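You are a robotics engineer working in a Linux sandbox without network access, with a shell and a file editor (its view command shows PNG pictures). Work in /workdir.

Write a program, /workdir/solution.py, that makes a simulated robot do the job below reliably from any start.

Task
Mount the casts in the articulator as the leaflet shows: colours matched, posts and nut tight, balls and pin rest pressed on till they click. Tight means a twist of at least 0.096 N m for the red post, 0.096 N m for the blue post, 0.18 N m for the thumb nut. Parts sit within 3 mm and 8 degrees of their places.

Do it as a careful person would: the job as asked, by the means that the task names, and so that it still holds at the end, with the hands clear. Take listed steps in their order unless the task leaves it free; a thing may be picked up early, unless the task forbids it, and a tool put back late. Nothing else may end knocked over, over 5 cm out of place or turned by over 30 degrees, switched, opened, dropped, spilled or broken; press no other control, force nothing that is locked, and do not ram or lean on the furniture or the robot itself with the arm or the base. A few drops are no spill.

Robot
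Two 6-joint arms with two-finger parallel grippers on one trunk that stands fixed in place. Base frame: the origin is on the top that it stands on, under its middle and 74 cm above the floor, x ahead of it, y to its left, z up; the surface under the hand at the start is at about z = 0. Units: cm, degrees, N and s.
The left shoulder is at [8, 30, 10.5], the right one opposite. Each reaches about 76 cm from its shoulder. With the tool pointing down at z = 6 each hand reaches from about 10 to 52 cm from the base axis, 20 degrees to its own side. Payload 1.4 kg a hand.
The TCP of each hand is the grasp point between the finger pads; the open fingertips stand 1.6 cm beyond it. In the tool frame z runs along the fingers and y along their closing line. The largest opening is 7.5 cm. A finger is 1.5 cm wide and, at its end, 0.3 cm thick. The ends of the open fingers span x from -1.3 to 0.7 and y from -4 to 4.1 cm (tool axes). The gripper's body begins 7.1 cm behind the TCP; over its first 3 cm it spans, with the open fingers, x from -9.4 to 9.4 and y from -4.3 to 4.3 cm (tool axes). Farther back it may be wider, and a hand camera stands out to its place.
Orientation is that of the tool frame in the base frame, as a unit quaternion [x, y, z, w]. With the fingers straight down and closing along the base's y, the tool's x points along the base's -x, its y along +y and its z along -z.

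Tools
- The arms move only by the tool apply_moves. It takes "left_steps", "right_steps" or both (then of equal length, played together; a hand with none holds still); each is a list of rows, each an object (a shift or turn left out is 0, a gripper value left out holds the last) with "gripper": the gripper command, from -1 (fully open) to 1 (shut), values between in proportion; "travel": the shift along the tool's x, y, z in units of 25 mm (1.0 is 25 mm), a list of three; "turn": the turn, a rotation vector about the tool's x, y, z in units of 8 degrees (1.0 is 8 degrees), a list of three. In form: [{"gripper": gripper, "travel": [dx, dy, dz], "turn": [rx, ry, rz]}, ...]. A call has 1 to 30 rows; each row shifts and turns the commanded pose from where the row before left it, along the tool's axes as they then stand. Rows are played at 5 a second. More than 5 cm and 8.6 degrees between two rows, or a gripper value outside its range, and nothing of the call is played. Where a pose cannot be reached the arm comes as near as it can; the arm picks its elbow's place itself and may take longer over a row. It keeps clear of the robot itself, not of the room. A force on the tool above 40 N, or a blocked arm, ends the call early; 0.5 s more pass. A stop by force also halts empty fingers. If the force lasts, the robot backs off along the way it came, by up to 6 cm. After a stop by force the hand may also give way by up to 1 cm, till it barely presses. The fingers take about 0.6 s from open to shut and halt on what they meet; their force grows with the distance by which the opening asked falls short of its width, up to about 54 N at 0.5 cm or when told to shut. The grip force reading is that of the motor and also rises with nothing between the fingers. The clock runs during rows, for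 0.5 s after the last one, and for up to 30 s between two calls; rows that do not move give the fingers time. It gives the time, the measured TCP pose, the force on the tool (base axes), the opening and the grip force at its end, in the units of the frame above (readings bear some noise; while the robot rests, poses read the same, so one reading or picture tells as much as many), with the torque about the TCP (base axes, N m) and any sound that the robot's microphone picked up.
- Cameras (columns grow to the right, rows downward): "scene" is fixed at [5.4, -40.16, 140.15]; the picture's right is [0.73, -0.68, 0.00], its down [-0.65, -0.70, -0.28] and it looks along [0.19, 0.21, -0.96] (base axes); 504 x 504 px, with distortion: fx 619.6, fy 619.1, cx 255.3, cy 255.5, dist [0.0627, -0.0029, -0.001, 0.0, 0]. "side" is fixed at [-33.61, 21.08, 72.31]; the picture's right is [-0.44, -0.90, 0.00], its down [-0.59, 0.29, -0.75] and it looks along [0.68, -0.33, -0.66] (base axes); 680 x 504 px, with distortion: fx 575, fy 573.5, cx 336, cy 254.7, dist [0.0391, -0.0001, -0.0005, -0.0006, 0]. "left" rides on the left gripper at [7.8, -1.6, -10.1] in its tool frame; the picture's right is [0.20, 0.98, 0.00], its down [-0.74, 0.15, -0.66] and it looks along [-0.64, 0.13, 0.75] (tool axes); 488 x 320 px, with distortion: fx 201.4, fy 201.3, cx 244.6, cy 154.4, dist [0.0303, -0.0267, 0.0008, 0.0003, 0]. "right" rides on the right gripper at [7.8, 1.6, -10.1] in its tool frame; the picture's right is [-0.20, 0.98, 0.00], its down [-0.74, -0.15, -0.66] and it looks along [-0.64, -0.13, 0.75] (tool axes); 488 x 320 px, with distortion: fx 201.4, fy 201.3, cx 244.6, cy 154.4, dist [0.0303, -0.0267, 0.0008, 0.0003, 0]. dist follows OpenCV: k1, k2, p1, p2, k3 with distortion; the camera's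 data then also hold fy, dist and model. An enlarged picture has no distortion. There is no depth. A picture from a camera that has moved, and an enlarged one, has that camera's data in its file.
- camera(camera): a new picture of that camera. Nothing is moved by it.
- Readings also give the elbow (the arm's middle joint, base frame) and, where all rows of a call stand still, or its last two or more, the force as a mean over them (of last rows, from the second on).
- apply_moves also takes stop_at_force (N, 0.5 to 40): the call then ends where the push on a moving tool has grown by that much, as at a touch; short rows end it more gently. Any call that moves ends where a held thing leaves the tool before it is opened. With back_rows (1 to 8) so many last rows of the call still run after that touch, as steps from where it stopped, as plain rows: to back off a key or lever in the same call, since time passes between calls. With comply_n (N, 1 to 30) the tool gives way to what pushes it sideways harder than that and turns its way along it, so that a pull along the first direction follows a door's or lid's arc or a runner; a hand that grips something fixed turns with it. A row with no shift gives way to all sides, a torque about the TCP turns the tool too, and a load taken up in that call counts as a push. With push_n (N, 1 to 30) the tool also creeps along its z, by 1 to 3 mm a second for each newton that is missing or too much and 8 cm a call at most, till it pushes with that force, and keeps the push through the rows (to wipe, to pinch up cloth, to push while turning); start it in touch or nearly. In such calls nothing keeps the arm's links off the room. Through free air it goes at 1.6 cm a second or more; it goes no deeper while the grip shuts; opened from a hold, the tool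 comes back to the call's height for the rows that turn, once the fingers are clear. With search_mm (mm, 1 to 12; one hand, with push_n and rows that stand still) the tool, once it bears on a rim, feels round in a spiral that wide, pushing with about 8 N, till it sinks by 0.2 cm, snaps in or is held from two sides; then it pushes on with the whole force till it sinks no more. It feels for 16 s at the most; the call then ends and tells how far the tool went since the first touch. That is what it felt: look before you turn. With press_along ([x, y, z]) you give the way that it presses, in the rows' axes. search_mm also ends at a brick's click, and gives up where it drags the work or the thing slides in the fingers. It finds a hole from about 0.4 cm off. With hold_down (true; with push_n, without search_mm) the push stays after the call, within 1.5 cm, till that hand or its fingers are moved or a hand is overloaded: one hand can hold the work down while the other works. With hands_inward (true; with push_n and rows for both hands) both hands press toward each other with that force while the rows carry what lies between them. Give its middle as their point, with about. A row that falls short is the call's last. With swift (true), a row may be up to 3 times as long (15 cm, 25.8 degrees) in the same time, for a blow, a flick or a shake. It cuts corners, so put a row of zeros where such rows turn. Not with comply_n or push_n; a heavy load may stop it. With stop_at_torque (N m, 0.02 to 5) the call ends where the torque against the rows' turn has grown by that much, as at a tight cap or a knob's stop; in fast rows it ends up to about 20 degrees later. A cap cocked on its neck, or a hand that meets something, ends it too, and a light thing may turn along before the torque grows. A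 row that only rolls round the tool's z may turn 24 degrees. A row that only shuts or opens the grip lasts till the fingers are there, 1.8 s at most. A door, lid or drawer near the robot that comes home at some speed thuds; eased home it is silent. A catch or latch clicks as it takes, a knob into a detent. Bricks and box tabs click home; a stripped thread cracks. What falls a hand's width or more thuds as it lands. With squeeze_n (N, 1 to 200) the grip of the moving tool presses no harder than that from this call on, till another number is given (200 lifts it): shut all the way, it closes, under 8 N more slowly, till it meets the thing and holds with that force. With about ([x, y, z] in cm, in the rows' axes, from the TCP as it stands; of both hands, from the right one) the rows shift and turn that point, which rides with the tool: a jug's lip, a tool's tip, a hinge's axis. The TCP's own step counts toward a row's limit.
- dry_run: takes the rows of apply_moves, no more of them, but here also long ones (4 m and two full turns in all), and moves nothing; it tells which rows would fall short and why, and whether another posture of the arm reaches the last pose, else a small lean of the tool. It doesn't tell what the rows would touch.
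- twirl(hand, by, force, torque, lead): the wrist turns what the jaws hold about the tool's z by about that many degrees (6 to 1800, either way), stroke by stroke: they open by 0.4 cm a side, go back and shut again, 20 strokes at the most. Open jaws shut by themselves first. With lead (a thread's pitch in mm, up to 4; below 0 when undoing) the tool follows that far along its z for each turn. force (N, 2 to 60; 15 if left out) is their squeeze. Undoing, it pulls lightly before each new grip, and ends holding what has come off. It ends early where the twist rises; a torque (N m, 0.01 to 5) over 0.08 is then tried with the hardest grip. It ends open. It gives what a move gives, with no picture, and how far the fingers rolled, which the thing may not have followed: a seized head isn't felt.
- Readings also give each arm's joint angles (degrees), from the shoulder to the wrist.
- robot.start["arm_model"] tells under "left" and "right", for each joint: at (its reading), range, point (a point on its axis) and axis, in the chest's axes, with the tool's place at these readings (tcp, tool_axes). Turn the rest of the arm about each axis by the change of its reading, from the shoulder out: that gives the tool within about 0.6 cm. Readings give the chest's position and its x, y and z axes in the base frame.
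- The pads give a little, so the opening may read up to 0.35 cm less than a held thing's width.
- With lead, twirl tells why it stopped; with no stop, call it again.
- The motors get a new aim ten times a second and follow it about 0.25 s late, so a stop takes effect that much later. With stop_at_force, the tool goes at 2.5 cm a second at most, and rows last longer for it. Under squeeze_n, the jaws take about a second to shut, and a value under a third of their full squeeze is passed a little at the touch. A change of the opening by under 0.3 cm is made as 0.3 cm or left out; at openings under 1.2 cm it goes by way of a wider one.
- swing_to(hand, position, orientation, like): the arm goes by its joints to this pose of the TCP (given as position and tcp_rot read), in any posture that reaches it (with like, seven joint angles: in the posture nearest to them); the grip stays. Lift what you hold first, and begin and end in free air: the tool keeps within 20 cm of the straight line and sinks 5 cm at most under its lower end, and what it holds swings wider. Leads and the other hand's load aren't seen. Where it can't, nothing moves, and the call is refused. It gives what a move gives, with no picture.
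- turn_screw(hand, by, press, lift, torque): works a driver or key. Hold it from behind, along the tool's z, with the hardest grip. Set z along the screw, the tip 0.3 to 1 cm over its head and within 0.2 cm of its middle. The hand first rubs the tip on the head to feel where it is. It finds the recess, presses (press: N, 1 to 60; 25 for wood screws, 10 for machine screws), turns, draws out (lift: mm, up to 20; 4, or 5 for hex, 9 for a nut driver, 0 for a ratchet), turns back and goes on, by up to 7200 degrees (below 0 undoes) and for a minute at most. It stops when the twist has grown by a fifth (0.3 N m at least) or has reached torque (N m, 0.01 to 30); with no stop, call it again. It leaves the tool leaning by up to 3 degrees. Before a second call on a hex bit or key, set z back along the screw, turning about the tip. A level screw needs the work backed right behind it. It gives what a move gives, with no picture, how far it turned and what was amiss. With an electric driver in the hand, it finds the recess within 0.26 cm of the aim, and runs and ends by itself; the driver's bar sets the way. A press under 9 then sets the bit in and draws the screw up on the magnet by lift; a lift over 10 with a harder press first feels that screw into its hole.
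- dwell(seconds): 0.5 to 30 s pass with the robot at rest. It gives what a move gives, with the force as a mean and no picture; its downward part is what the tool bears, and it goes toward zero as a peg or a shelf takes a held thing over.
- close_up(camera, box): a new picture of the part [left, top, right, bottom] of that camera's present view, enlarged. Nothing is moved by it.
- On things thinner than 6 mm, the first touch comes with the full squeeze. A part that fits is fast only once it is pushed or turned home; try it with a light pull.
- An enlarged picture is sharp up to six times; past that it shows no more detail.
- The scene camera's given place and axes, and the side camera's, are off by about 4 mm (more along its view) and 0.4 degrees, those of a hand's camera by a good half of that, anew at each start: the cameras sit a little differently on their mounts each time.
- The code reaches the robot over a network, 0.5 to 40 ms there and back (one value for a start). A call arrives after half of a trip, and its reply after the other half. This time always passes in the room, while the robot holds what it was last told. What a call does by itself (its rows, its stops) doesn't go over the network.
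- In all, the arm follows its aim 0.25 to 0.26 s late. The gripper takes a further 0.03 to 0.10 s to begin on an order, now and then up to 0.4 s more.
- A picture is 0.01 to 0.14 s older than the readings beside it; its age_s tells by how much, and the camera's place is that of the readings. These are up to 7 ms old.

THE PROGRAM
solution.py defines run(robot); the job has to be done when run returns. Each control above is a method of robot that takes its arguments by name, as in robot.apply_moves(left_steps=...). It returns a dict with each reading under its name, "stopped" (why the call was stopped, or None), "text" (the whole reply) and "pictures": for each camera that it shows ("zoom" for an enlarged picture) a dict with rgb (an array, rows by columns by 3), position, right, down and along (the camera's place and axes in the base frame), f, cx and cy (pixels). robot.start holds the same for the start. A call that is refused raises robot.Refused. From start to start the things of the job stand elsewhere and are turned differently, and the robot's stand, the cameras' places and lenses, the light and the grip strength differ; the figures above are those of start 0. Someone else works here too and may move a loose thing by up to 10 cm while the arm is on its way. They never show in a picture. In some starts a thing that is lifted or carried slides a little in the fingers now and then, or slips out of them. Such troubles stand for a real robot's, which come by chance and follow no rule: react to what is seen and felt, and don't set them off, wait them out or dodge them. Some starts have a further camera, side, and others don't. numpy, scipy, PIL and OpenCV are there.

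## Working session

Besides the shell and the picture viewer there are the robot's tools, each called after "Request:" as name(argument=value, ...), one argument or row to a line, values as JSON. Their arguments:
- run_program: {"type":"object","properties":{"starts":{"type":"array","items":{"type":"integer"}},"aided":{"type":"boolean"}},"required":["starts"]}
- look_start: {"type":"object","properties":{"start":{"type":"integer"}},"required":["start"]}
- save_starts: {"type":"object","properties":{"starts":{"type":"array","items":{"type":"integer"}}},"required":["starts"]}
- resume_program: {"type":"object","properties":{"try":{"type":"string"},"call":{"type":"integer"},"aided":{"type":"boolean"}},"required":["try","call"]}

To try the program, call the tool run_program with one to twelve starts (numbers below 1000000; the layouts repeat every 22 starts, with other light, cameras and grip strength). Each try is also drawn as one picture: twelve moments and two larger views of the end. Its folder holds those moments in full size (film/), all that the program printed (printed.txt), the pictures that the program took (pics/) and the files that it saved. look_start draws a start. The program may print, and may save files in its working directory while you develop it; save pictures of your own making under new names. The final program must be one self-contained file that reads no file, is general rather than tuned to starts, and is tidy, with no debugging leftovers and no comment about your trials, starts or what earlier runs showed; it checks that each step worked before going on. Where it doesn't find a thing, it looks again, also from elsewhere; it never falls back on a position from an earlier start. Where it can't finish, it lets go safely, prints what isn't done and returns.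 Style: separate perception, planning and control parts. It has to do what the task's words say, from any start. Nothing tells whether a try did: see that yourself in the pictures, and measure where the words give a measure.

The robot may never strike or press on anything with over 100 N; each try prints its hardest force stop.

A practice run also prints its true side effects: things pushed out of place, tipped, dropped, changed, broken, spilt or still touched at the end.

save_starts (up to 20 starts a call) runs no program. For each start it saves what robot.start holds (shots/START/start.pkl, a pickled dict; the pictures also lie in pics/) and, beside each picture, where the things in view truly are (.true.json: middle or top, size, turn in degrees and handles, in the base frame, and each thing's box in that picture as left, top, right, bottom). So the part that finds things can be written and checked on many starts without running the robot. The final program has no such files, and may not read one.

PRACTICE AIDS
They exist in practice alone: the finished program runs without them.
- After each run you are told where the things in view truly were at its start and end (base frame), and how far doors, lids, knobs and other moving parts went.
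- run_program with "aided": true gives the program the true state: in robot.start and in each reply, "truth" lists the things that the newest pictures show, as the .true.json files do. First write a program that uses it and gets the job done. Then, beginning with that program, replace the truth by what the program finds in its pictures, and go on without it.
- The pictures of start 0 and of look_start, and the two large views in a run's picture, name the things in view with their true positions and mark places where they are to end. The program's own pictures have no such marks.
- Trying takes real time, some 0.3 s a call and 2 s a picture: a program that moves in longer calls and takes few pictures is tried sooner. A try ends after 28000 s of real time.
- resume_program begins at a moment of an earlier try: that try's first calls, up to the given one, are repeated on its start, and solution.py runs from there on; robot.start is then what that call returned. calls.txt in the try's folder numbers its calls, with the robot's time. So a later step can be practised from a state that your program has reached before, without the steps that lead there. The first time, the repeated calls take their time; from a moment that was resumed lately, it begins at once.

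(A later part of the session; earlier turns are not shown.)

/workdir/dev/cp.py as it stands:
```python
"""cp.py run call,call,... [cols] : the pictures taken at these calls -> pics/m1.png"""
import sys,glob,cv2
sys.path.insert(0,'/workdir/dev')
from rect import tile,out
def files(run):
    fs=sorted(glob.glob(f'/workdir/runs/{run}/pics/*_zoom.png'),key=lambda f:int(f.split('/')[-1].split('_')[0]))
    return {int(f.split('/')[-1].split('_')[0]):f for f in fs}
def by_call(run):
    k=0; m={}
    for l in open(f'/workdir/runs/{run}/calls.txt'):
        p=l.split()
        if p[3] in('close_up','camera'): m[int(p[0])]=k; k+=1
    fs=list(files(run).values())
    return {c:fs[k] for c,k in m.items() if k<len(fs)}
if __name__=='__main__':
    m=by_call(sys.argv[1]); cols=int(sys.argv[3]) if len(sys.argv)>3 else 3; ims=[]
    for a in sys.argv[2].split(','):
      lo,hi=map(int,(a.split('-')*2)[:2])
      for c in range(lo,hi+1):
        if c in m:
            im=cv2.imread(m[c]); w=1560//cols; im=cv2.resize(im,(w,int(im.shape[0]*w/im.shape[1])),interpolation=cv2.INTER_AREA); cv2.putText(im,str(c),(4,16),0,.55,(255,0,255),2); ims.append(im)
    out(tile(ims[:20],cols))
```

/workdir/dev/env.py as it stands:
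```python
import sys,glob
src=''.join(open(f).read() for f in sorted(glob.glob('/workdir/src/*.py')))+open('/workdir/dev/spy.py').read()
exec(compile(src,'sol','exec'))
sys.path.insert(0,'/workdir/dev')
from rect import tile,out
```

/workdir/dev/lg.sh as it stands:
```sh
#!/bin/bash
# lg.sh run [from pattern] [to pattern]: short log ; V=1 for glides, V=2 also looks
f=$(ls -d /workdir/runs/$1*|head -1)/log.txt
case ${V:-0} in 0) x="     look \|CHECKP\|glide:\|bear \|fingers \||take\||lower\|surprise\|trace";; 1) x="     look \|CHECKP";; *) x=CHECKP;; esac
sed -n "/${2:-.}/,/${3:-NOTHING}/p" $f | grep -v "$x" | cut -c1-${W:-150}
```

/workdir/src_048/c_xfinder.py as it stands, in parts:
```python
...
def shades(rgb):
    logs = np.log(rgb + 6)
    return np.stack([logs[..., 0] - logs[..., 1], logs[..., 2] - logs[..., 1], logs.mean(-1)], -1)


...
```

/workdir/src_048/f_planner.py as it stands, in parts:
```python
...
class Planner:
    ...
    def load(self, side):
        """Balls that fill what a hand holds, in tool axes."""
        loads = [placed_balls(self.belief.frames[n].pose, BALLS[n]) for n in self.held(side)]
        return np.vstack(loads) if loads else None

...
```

View /workdir/pics/m1.png

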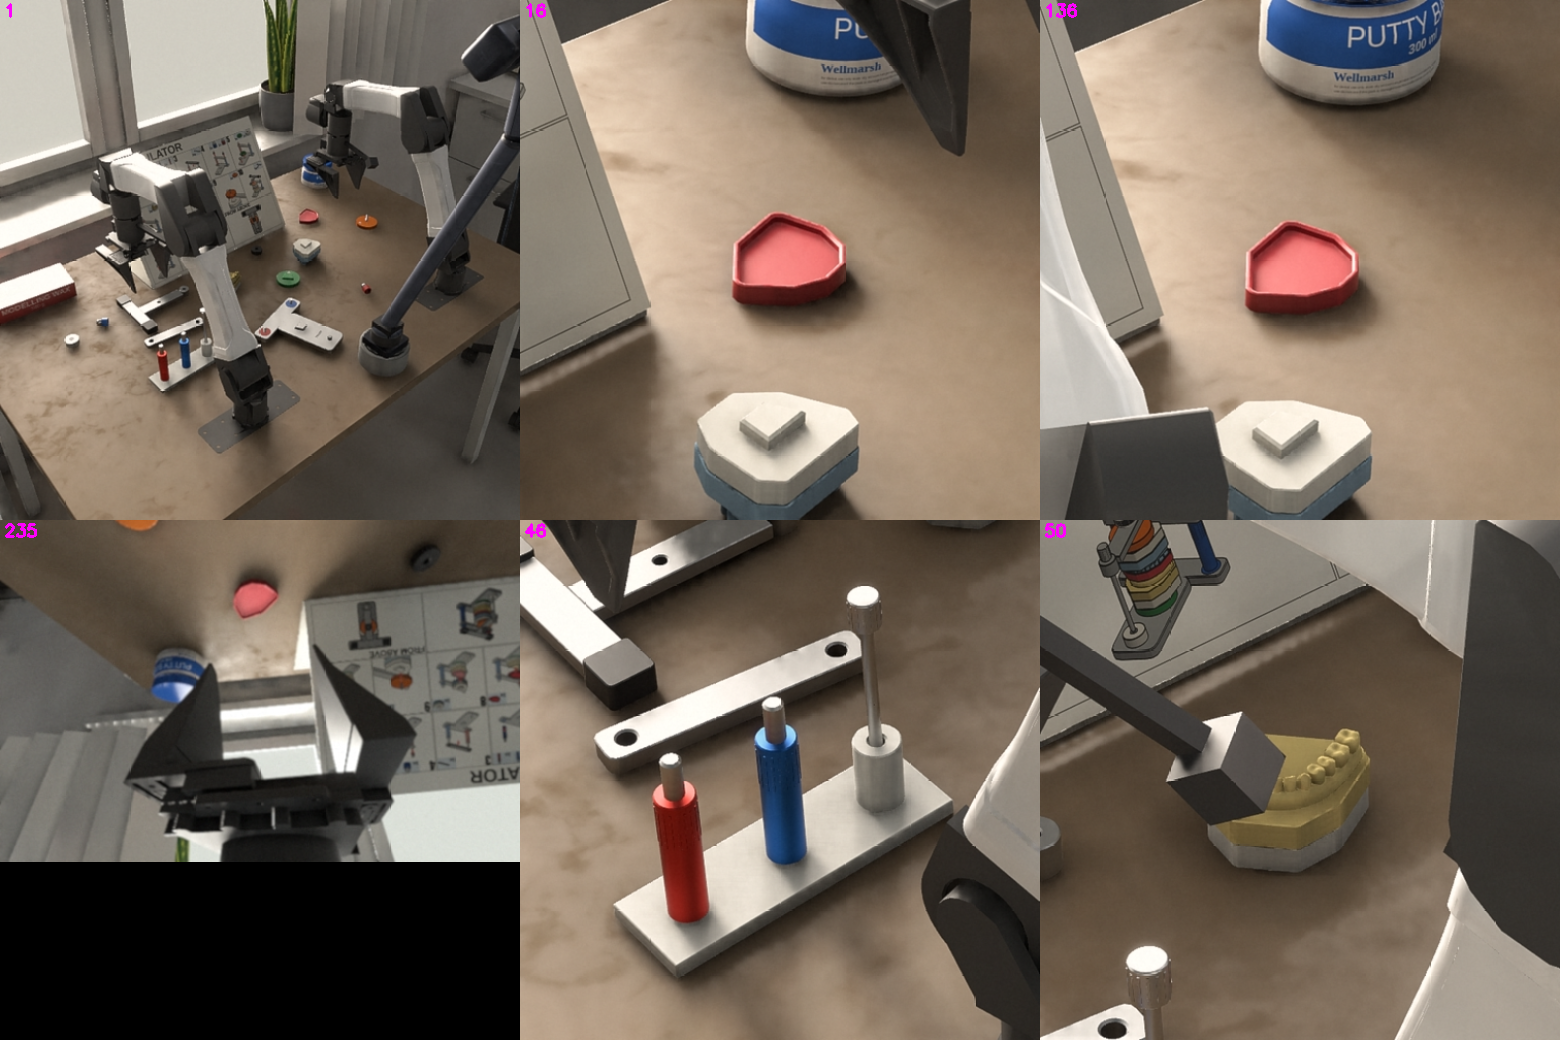

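```bash
cd /workdir/dev; cat t42.py; cat > t83.py <<'E'
from env import *
from cp import by_call
m=by_call('048_start217')
def at(call,spots):
    rgb=cv2.imread(m[call])[:,:,::-1].astype(np.float32); sh=shades(cv2.GaussianBlur(rgb,(0,0),.6)); k=rgb.shape[1]/520
    t=None
    for name,(x,y) in spots:
        x,y=int(x*k),int(y*k); v=sh[y-1:y+2,x-1:x+2].mean((0,1)); t=v if t is None else t
        print(call,name,rgb[y,x],(v-t).round(2))
at(1,[('table',(300,380)),('table2',(100,420)),('table far',(330,225)),('wax',(308,215)),('base',(310,330)),('red post',(163,365)),('blue post',(185,352)),('board',(172,378))])
at(16,[('table',(400,320)),('table2',(150,150)),('wax',(265,260)),('wax side',(250,297)),('white',(230,450))])
at(235,[('table',(150,60)),('table2',(260,130)),('wax',(255,78)),('wax2',(250,85))])
at(46,[('table',(400,420)),('red',(160,340)),('red2',(172,340)),('blue',(260,290)),('board',(220,400)),('beam',(200,185))])
E
python3 t83.py
```

```text
from feas import *
ALL=sorted(int(d) for d in os.listdir('/workdir/shots') if os.path.exists(f'/workdir/shots/{d}/start.pkl'))
def setup(n):
    r=R0(n); b=Belief(); st=r.start
    for k in SIDES: b.add_hand(k,Chain(st['arm_model'][k],np.array(st['chest position'])),st)
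    e=Eyes(r,b); F=Finder(b,e); pic=Picture(undist(st['pictures']['scene'])); truth={}
    for f in glob.glob(f'/workdir/shots/{n}/pics/*.true.json'):
        for t in json.load(open(f))['things']: truth.setdefault(SHORT.get(t['name'],t['name']),t)
    if 'board' not in truth and 'red post' in truth and 'blue post' in truth:
        a,c=(np.array(truth[k]['centre']) for k in('red post','blue post')); truth['board']=dict(centre=[c[0],c[1],2.1],yaw=np.arctan2(*(c-a)[1::-1])/DEG,tilt=0)
    return b,e,F,pic,truth
PR={}
def probes_of(F,name):
    if name not in PR: PR[name]=F.probes(name,stances(name)[0],.3)
    return PR[name]
def true_row(v,F,name,t):
    p=np.array(t['centre'][:2],float); y=t['yaw']*DEG
    if name=='leaflet': p=p+(rot(y*Z)@(0,-1.9,0))[:2]
    pr=probes_of(F,name); g=grid_of([p-1.2,p+1.3],.2); s=v.score(pr,g,y); k=s.argmax()
    return np.r_[s[k],g[k],y],pr
if __name__=='__main__':
    S=[]
    for n in ALL:
        b,e,F,pic,truth=setup(n); v=View(pic,b.pose('scene camera'),e.arms_in('scene')); shade=shades(cv2.GaussianBlur(pic.rgb,(0,0),.6))-v.table
        w=np.exp(-(norm(shade[...,:2]-(-.02,.01))/.07)**2).astype(np.float32)*~v.covered
        sg=pic.focal*3/140; local=cv2.GaussianBlur(shade*w[...,None],(0,0),sg)/(cv2.GaussianBlur(w,(0,0),sg)[...,None]+.02)
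        for name,t in truth.items():
            if name not in SHAPES or name in IN_BOARD: continue
            row,pr=true_row(v,F,name,t); P=carry(flat_pose(*row[1:]),pr.points); ok=v.shows(P)
            if ok.mean()<.9: continue
            r,c,_=v._pixels(P[ok]); S+=[(n,name,k,s,l) for k,s,l in zip(pr.colours[ok],shade[r,c],local[r,c])]
    pickle.dump(S,open('/tmp/S.pkl','wb'))
    names=list(COLOURS)
    for key in sorted({(s[2],s[1] if s[2] else '') for s in S}):
        sel=[s for s in S if s[2]==key[0] and (not key[0] or s[1]==key[1])]
        # medians per thing and start
        per={}
        for s in sel: per.setdefault(s[:2],[]).append(np.r_[s[3],s[3]-s[4]])
        M=np.array([np.median(x,0) for x in per.values()])
        print('%7s %12s n%3d'%(names[key[0]],key[1],len(M)),'glob',M[:,:3].mean(0),M[:,:3].std(0),'min/max b %.2f %.2f'%(M[:,2].min(),M[:,2].max()),'| loc',M[:,3:].mean(0),M[:,3:].std(0))
1 table [130. 110.  91.] [0. 0. 0.]
1 table2 [170. 149. 127.] [-0.03  0.02  0.29]
1 table far [133. 112.  91.] [ 0.01 -0.02  0.01]
1 wax [189.  92.  89.] [0.53 0.15 0.06]
1 base [184. 178. 168.] [-0.12  0.13  0.46]
1 red post [90. 19. 12.] [ 1.19 -0.14 -1.18]
1 blue post [16. 40. 68.] [-0.84  0.64 -0.96]
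1 board [173. 165. 153.] [-0.11  0.11  0.41]
16 table [169. 145. 120.] [0. 0. 0.]
16 table2 [214. 187. 163.] [-0.02  0.05  0.25]
16 wax [249. 137. 133.] [0.44 0.16 0.13]
16 wax side [77. 25. 23.] [ 0.84  0.1  -1.29]
16 white [217. 206. 189.] [-0.1   0.1   0.33]
235 table [95. 82. 65.] [0. 0. 0.]
235 table2 [176. 159. 137.] [-0.03  0.06  0.63]
235 wax [227. 111. 111.] [0.55 0.2  0.53]
235 wax2 [225. 114. 115.] [0.51 0.2  0.54]
46 table [154. 135. 114.] [0. 0. 0.]
46 red [109.  22.  15.] [ 1.3  -0.17 -1.27]
46 red2 [93. 19. 13.] [ 1.23 -0.15 -1.35]
46 blue [20. 51. 88.] [-0.93  0.66 -0.99]
46 board [235. 225. 212.] [-0.09  0.1   0.5 ]
46 beam [255. 253. 245.] [-0.12  0.13  0.61]
```

```bash
cd /workdir/dev; time python3 t42.py 2>&1 | cut -c1-110; python3 - <<'E'
import pickle,numpy as np
np.set_printoptions(precision=2,suppress=True)
S=pickle.load(open('/tmp/S.pkl','rb'))
names="table white grey black slate red pink orange yellow green blue".split()
for k,n in enumerate(names):
    M=np.array([s[3] for s in S if s[2]==k])
    if len(M): print(n,len(M),'med',np.median(M,0),'iqr sd',(np.percentile(M,84,0)-np.percentile(M,16,0))/2,'corr',np.corrcoef(M.T)[[0,0,1],[1,2,2]])
E
```

```text
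  table              n828 glob [ 0.    0.01 -0.06] [0.02 0.02 0.18] min/max b -0.63 0.55 | loc [ 0.    0.   -0
  white        board n 56 glob [-0.15  0.15  0.66] [0.01 0.01 0.09] min/max b 0.46 0.95 | loc [-0.14  0.15  0.
  white     pin rest n 59 glob [-0.15  0.16  0.81] [0.02 0.03 0.12] min/max b 0.49 1.03 | loc [-0.14  0.16  0.
  white   upper cast n 68 glob [-0.14  0.14  0.68] [0.01 0.01 0.11] min/max b 0.42 0.94 | loc [-0.13  0.13  0.
   grey         base n 65 glob [-0.15  0.17  0.36] [0.01 0.01 0.09] min/max b 0.19 0.60 | loc [-0.14  0.16  0.
   grey         beam n 48 glob [-0.14  0.17  0.39] [0.01 0.01 0.13] min/max b 0.14 0.68 | loc [-0.14  0.17  0.
   grey    blue ball n 77 glob [-0.14  0.18  0.31] [0.03 0.04 0.16] min/max b -0.05 0.65 | loc [-0.14  0.19  0
   grey        board n 56 glob [-0.11  0.14  0.28] [0.02 0.02 0.12] min/max b 0.02 0.54 | loc [-0.11  0.14  0.
   grey     pin rest n 59 glob [-0.16  0.18  0.38] [0.01 0.01 0.19] min/max b -0.12 0.99 | loc [-0.16  0.18  0
   grey     red ball n 83 glob [-0.06  0.14  0.26] [0.05 0.02 0.13] min/max b -0.05 0.53 | loc [-0.06  0.13  0
   grey    upper arm n 47 glob [-0.14  0.17  0.47] [0.01 0.01 0.15] min/max b 0.22 0.77 | loc [-0.14  0.17  0.
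  black         beam n 48 glob [-0.13  0.16 -0.61] [0.03 0.03 0.23] min/max b -1.11 -0.07 | loc [-0.13  0.16 -
  black    thumb nut n 76 glob [-0.12  0.16 -0.47] [0.01 0.01 0.18] min/max b -0.83 -0.04 | loc [-0.11  0.15 -
  black    upper arm n 47 glob [-0.12  0.17 -0.33] [0.01 0.01 0.12] min/max b -0.58 -0.07 | loc [-0.12  0.16 -
    red         base n 64 glob [0.42 0.14 0.05] [0.1  0.01 0.14] min/max b -0.31 0.39 | loc [0.42 0.13 0.21] [
    red        board n 56 glob [ 0.47  0.11 -0.16] [0.13 0.02 0.15] min/max b -0.50 0.19 | loc [ 0.48  0.11 -0
    red     red ball n 83 glob [ 0.58  0.08 -0.19] [0.08 0.02 0.15] min/max b -0.56 0.10 | loc [ 0.58  0.07 -0
   pink     wax bite n 58 glob [0.71 0.22 0.03] [0.06 0.01 0.11] min/max b -0.20 0.32 | loc [0.71 0.21 0.01] [
 orange orange plate n 68 glob [ 0.39 -0.43  0.05] [0.02 0.06 0.09] min/max b -0.25 0.20 | loc [ 0.39 -0.43  0
 yellow   lower cast n 64 glob [-0.04 -0.21  0.3 ] [0.01 0.02 0.1 ] min/max b 0.10 0.64 | loc [-0.04 -0.21  0.
  green  green plate n 59 glob [-0.77 -0.27 -0.06] [0.07 0.04 0.1 ] min/max b -0.32 0.18 | loc [-0.77 -0.26 -0
   blue         base n 65 glob [-0.46  0.57  0.02] [0.08 0.06 0.09] min/max b -0.15 0.21 | loc [-0.45  0.56  0
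   blue    blue ball n 77 glob [-0.44  0.55 -0.01] [0.06 0.05 0.18] min/max b -0.36 0.37 | loc [-0.44  0.56 -0
   blue        board n 56 glob [-0.41  0.52 -0.12] [0.09 0.07 0.14] min/max b -0.42 0.25 | loc [-0.4   0.51 -0
   blue    putty tub n  7 glob [-0.55  0.64  0.08] [0.04 0.02 0.11] min/max b -0.03 0.30 | loc [-0.53  0.62  0
table 23269 med [-0.    0.   -0.09] iqr sd [0.02 0.02 0.22] corr [-0.19 -0.1   0.08]
white 3397 med [-0.14  0.15  0.69] iqr sd [0.01 0.02 0.16] corr [-0.47 -0.33 -0.02]
grey 4848 med [-0.14  0.17  0.36] iqr sd [0.02 0.02 0.15] corr [-0.6  -0.35  0.26]
black 2299 med [-0.12  0.16 -0.45] iqr sd [0.04 0.04 0.23] corr [-0.84 -0.06  0.02]
red 1349 med [ 0.52  0.1  -0.13] iqr sd [0.21 0.04 0.24] corr [-0.4  -0.67  0.52]
pink 1044 med [0.7  0.22 0.01] iqr sd [0.09 0.03 0.16] corr [ 0.78 -0.03  0.39]
orange 1156 med [ 0.39 -0.41  0.06] iqr sd [0.05 0.1  0.11] corr [-0.87 -0.21  0.07]
yellow 1152 med [-0.04 -0.21  0.3 ] iqr sd [0.02 0.05 0.23] corr [-0.42 -0.55  0.33]
green 1003 med [-0.75 -0.27 -0.06] iqr sd [0.12 0.05 0.12] corr [0.89 0.26 0.44]
blue 1334 med [-0.44  0.55 -0.04] iqr sd [0.14 0.11 0.26] corr [-0.94  0.27 -0.37]
real	0m18.322s
user	0m16.018s
sys	0m0.721s
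```

```bash
cd /workdir; V=2 W=220 dev/lg.sh 048_start205 "^.712 " "^.76[0-9] " | head -70
```

```text
[712 875s]     look l upper arm m0.77 l94 d0.12 | orange plate m0.69 l14 d0.07 | red ball m0.74 l3 d0.08 | blue ball m0.84 l2 d0.07 | base m0.71 l11 d0.08
[712 875s]    astray 0.11 -0.05 0.2
[712 875s] DONE upper arm cpu 147 04:22
[712 875s]    = upper arm: true xy [-0.11  0.1 ] z [10.8, 12.5] yaw 0 tilt 0 | belief [-0.04  0.08 -0.02] yaw 0.2 tilt 0.1
[712 875s] do incisal pin
[713 875s]    plan leg(right grip(tilt -25) [ 34.93 -15.71   2.7 ] c3.6 last) -14.999999999999998
[715 881s]    swing left [ 0.1 -0.2  0.4 -0.1  0.1  0.2]
[715 881s] ||take right incisal pin grip(tilt -25)
[717 884s]     look r incisal pin m0.68 l18 d0.15
[719 887s]     look r incisal pin m0.69 l21 d0.15
[721 888s]     look r incisal pin m0.69 l22 d0.09
[723 890s]     look r incisal pin m0.71 l23 d0.09
[723 890s]   truth incisal pin [13.9, 0.6, 7.0] yaw -44.0 tilt 2 [1.2, 12.8] belief [14.12  0.61  7.  ] yaw -43.9 tilt 1.6
[724 891s]    fingers 1.29 26.8 {'squeeze_n': 30}
[725 893s]     > apply_moves {'stopped': 'stopped in row 4 (right hand): the held thing left the tool; the commanded pose is now the measured one', 'stopped in row 4 (right hand)': 'the held thing left the tool; the comm
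[725 893s] ||||TROUBLE in glide : a part slipped out of the right hand @ ['glide', 'command', 'call']
[725 893s] |recover incisal pin a part slipped out of the right hand
[726 894s]    astray 26.31 2.06 1.7
[727 895s]    fingers 2.3 0.1 {}
[729 896s] ||find [incisal pin]
[730 896s]       at truth incisal pin shows 0.57 score 0.78 top [ 0.92 33.5  26.4   1.22]
[732 896s]       confirm scene incisal pin FALSE off 25.6 score 0.90 ['best 0.89(array([0.87], dtype=float32), np.float64(0.8676293790340424))', 'row 0.89 m0.53 l29', 'row 0.82 m0.52 l27']
[732 896s]    search scene 1 lost []
[732 896s]    plan None -14.999999999999998
[732 896s] ||inspect incisal pin
[733 906s]    swing right [-0.  -0.  -0.1 -0.1 -0.1 -0.1]
[735 911s]    swing right [ 0.  -0.3  0.4 -0.  -0.1 -0. ]
[736 914s]    look down on [35.23 12.67  0.54] left
[737 914s]     look l incisal pin m0.43 l29 d0.22
[738 914s]       at truth incisal pin shows 0.00 score 0.43 top [ 0.92 35.2  12.88  2.44]
[739 914s]       confirm left incisal pin FALSE off 24.6 score 0.92 ['best 0.86(array([0.84], dtype=float32), np.float64(0.8407392784953118))', 'row 0.86 m0.56 l29', 'row 0.83 m0.58 l30']
[739 914s]    search left 1 lost []
[739 914s] ||TROUBLE in attempt : no hand can bring the incisal pin to its place @ ['attempt', 'fetch']
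[739 914s] |recover incisal pin no hand can bring the incisal pin to its place
[740 917s]    astray 25.06 -2.41 87.6
[741 918s]    fingers 7.45 0.2 {}
[743 919s]    plan None -14.999999999999998
[743 919s] ||inspect incisal pin
[744 924s]    look down on [35.37 12.65  0.54] left
[745 924s]     look l incisal pin m0.43 l29 d0.27
[746 924s]       at truth incisal pin shows 0.00 score 0.41 top [ 0.9  37.46 10.78  2.44]
[747 924s]       confirm left incisal pin FALSE off 25.6 score 0.90 ['best 0.86(array([0.86], dtype=float32), np.float64(0.8620790213346482))', 'row 0.86 m0.53 l29', 'row 0.83 m0.61 l30']
[747 924s]    search left 1 lost []
[747 924s] ||||TROUBLE in sight : the incisal pin lies otherwise than was thought @ ['sight']
[747 924s] |recover incisal pin the incisal pin lies otherwise than was thought
[748 927s]    astray 31.60 -2.41 87.6
[749 928s]    fingers 7.45 0.1 {}
[751 929s]    plan None -14.999999999999998
[751 929s] ||inspect incisal pin
[752 934s]    look down on [35.99 11.88  0.54] left
[753 934s]     look l incisal pin m0.49 l30 d0.20
[754 934s]       at truth incisal pin shows 0.00 score 0.40 top [ 0.9  39.83  8.65  2.44]
[755 934s]       confirm left incisal pin FALSE off 27.1 score 0.90 ['best 0.87(array([0.85], dtype=float32), np.float64(0.8469220817089083))', 'row 0.87 m0.51 l27', 'row 0.81 m0.59 l28']
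[755 934s]    search left 1 lost []
[755 934s] ||||TROUBLE in sight : the incisal pin lies otherwise than was thought @ ['sight']
[755 934s] |recover incisal pin the incisal pin lies otherwise than was thought
[756 936s]    astray 29.09 -2.41 87.6
[757 937s]    fingers 7.45 0.1 {}
[759 939s]    plan None -14.999999999999998
[759 939s] ||inspect incisal pin
[760 944s]    look down on [38.85  9.56  0.54] left
```

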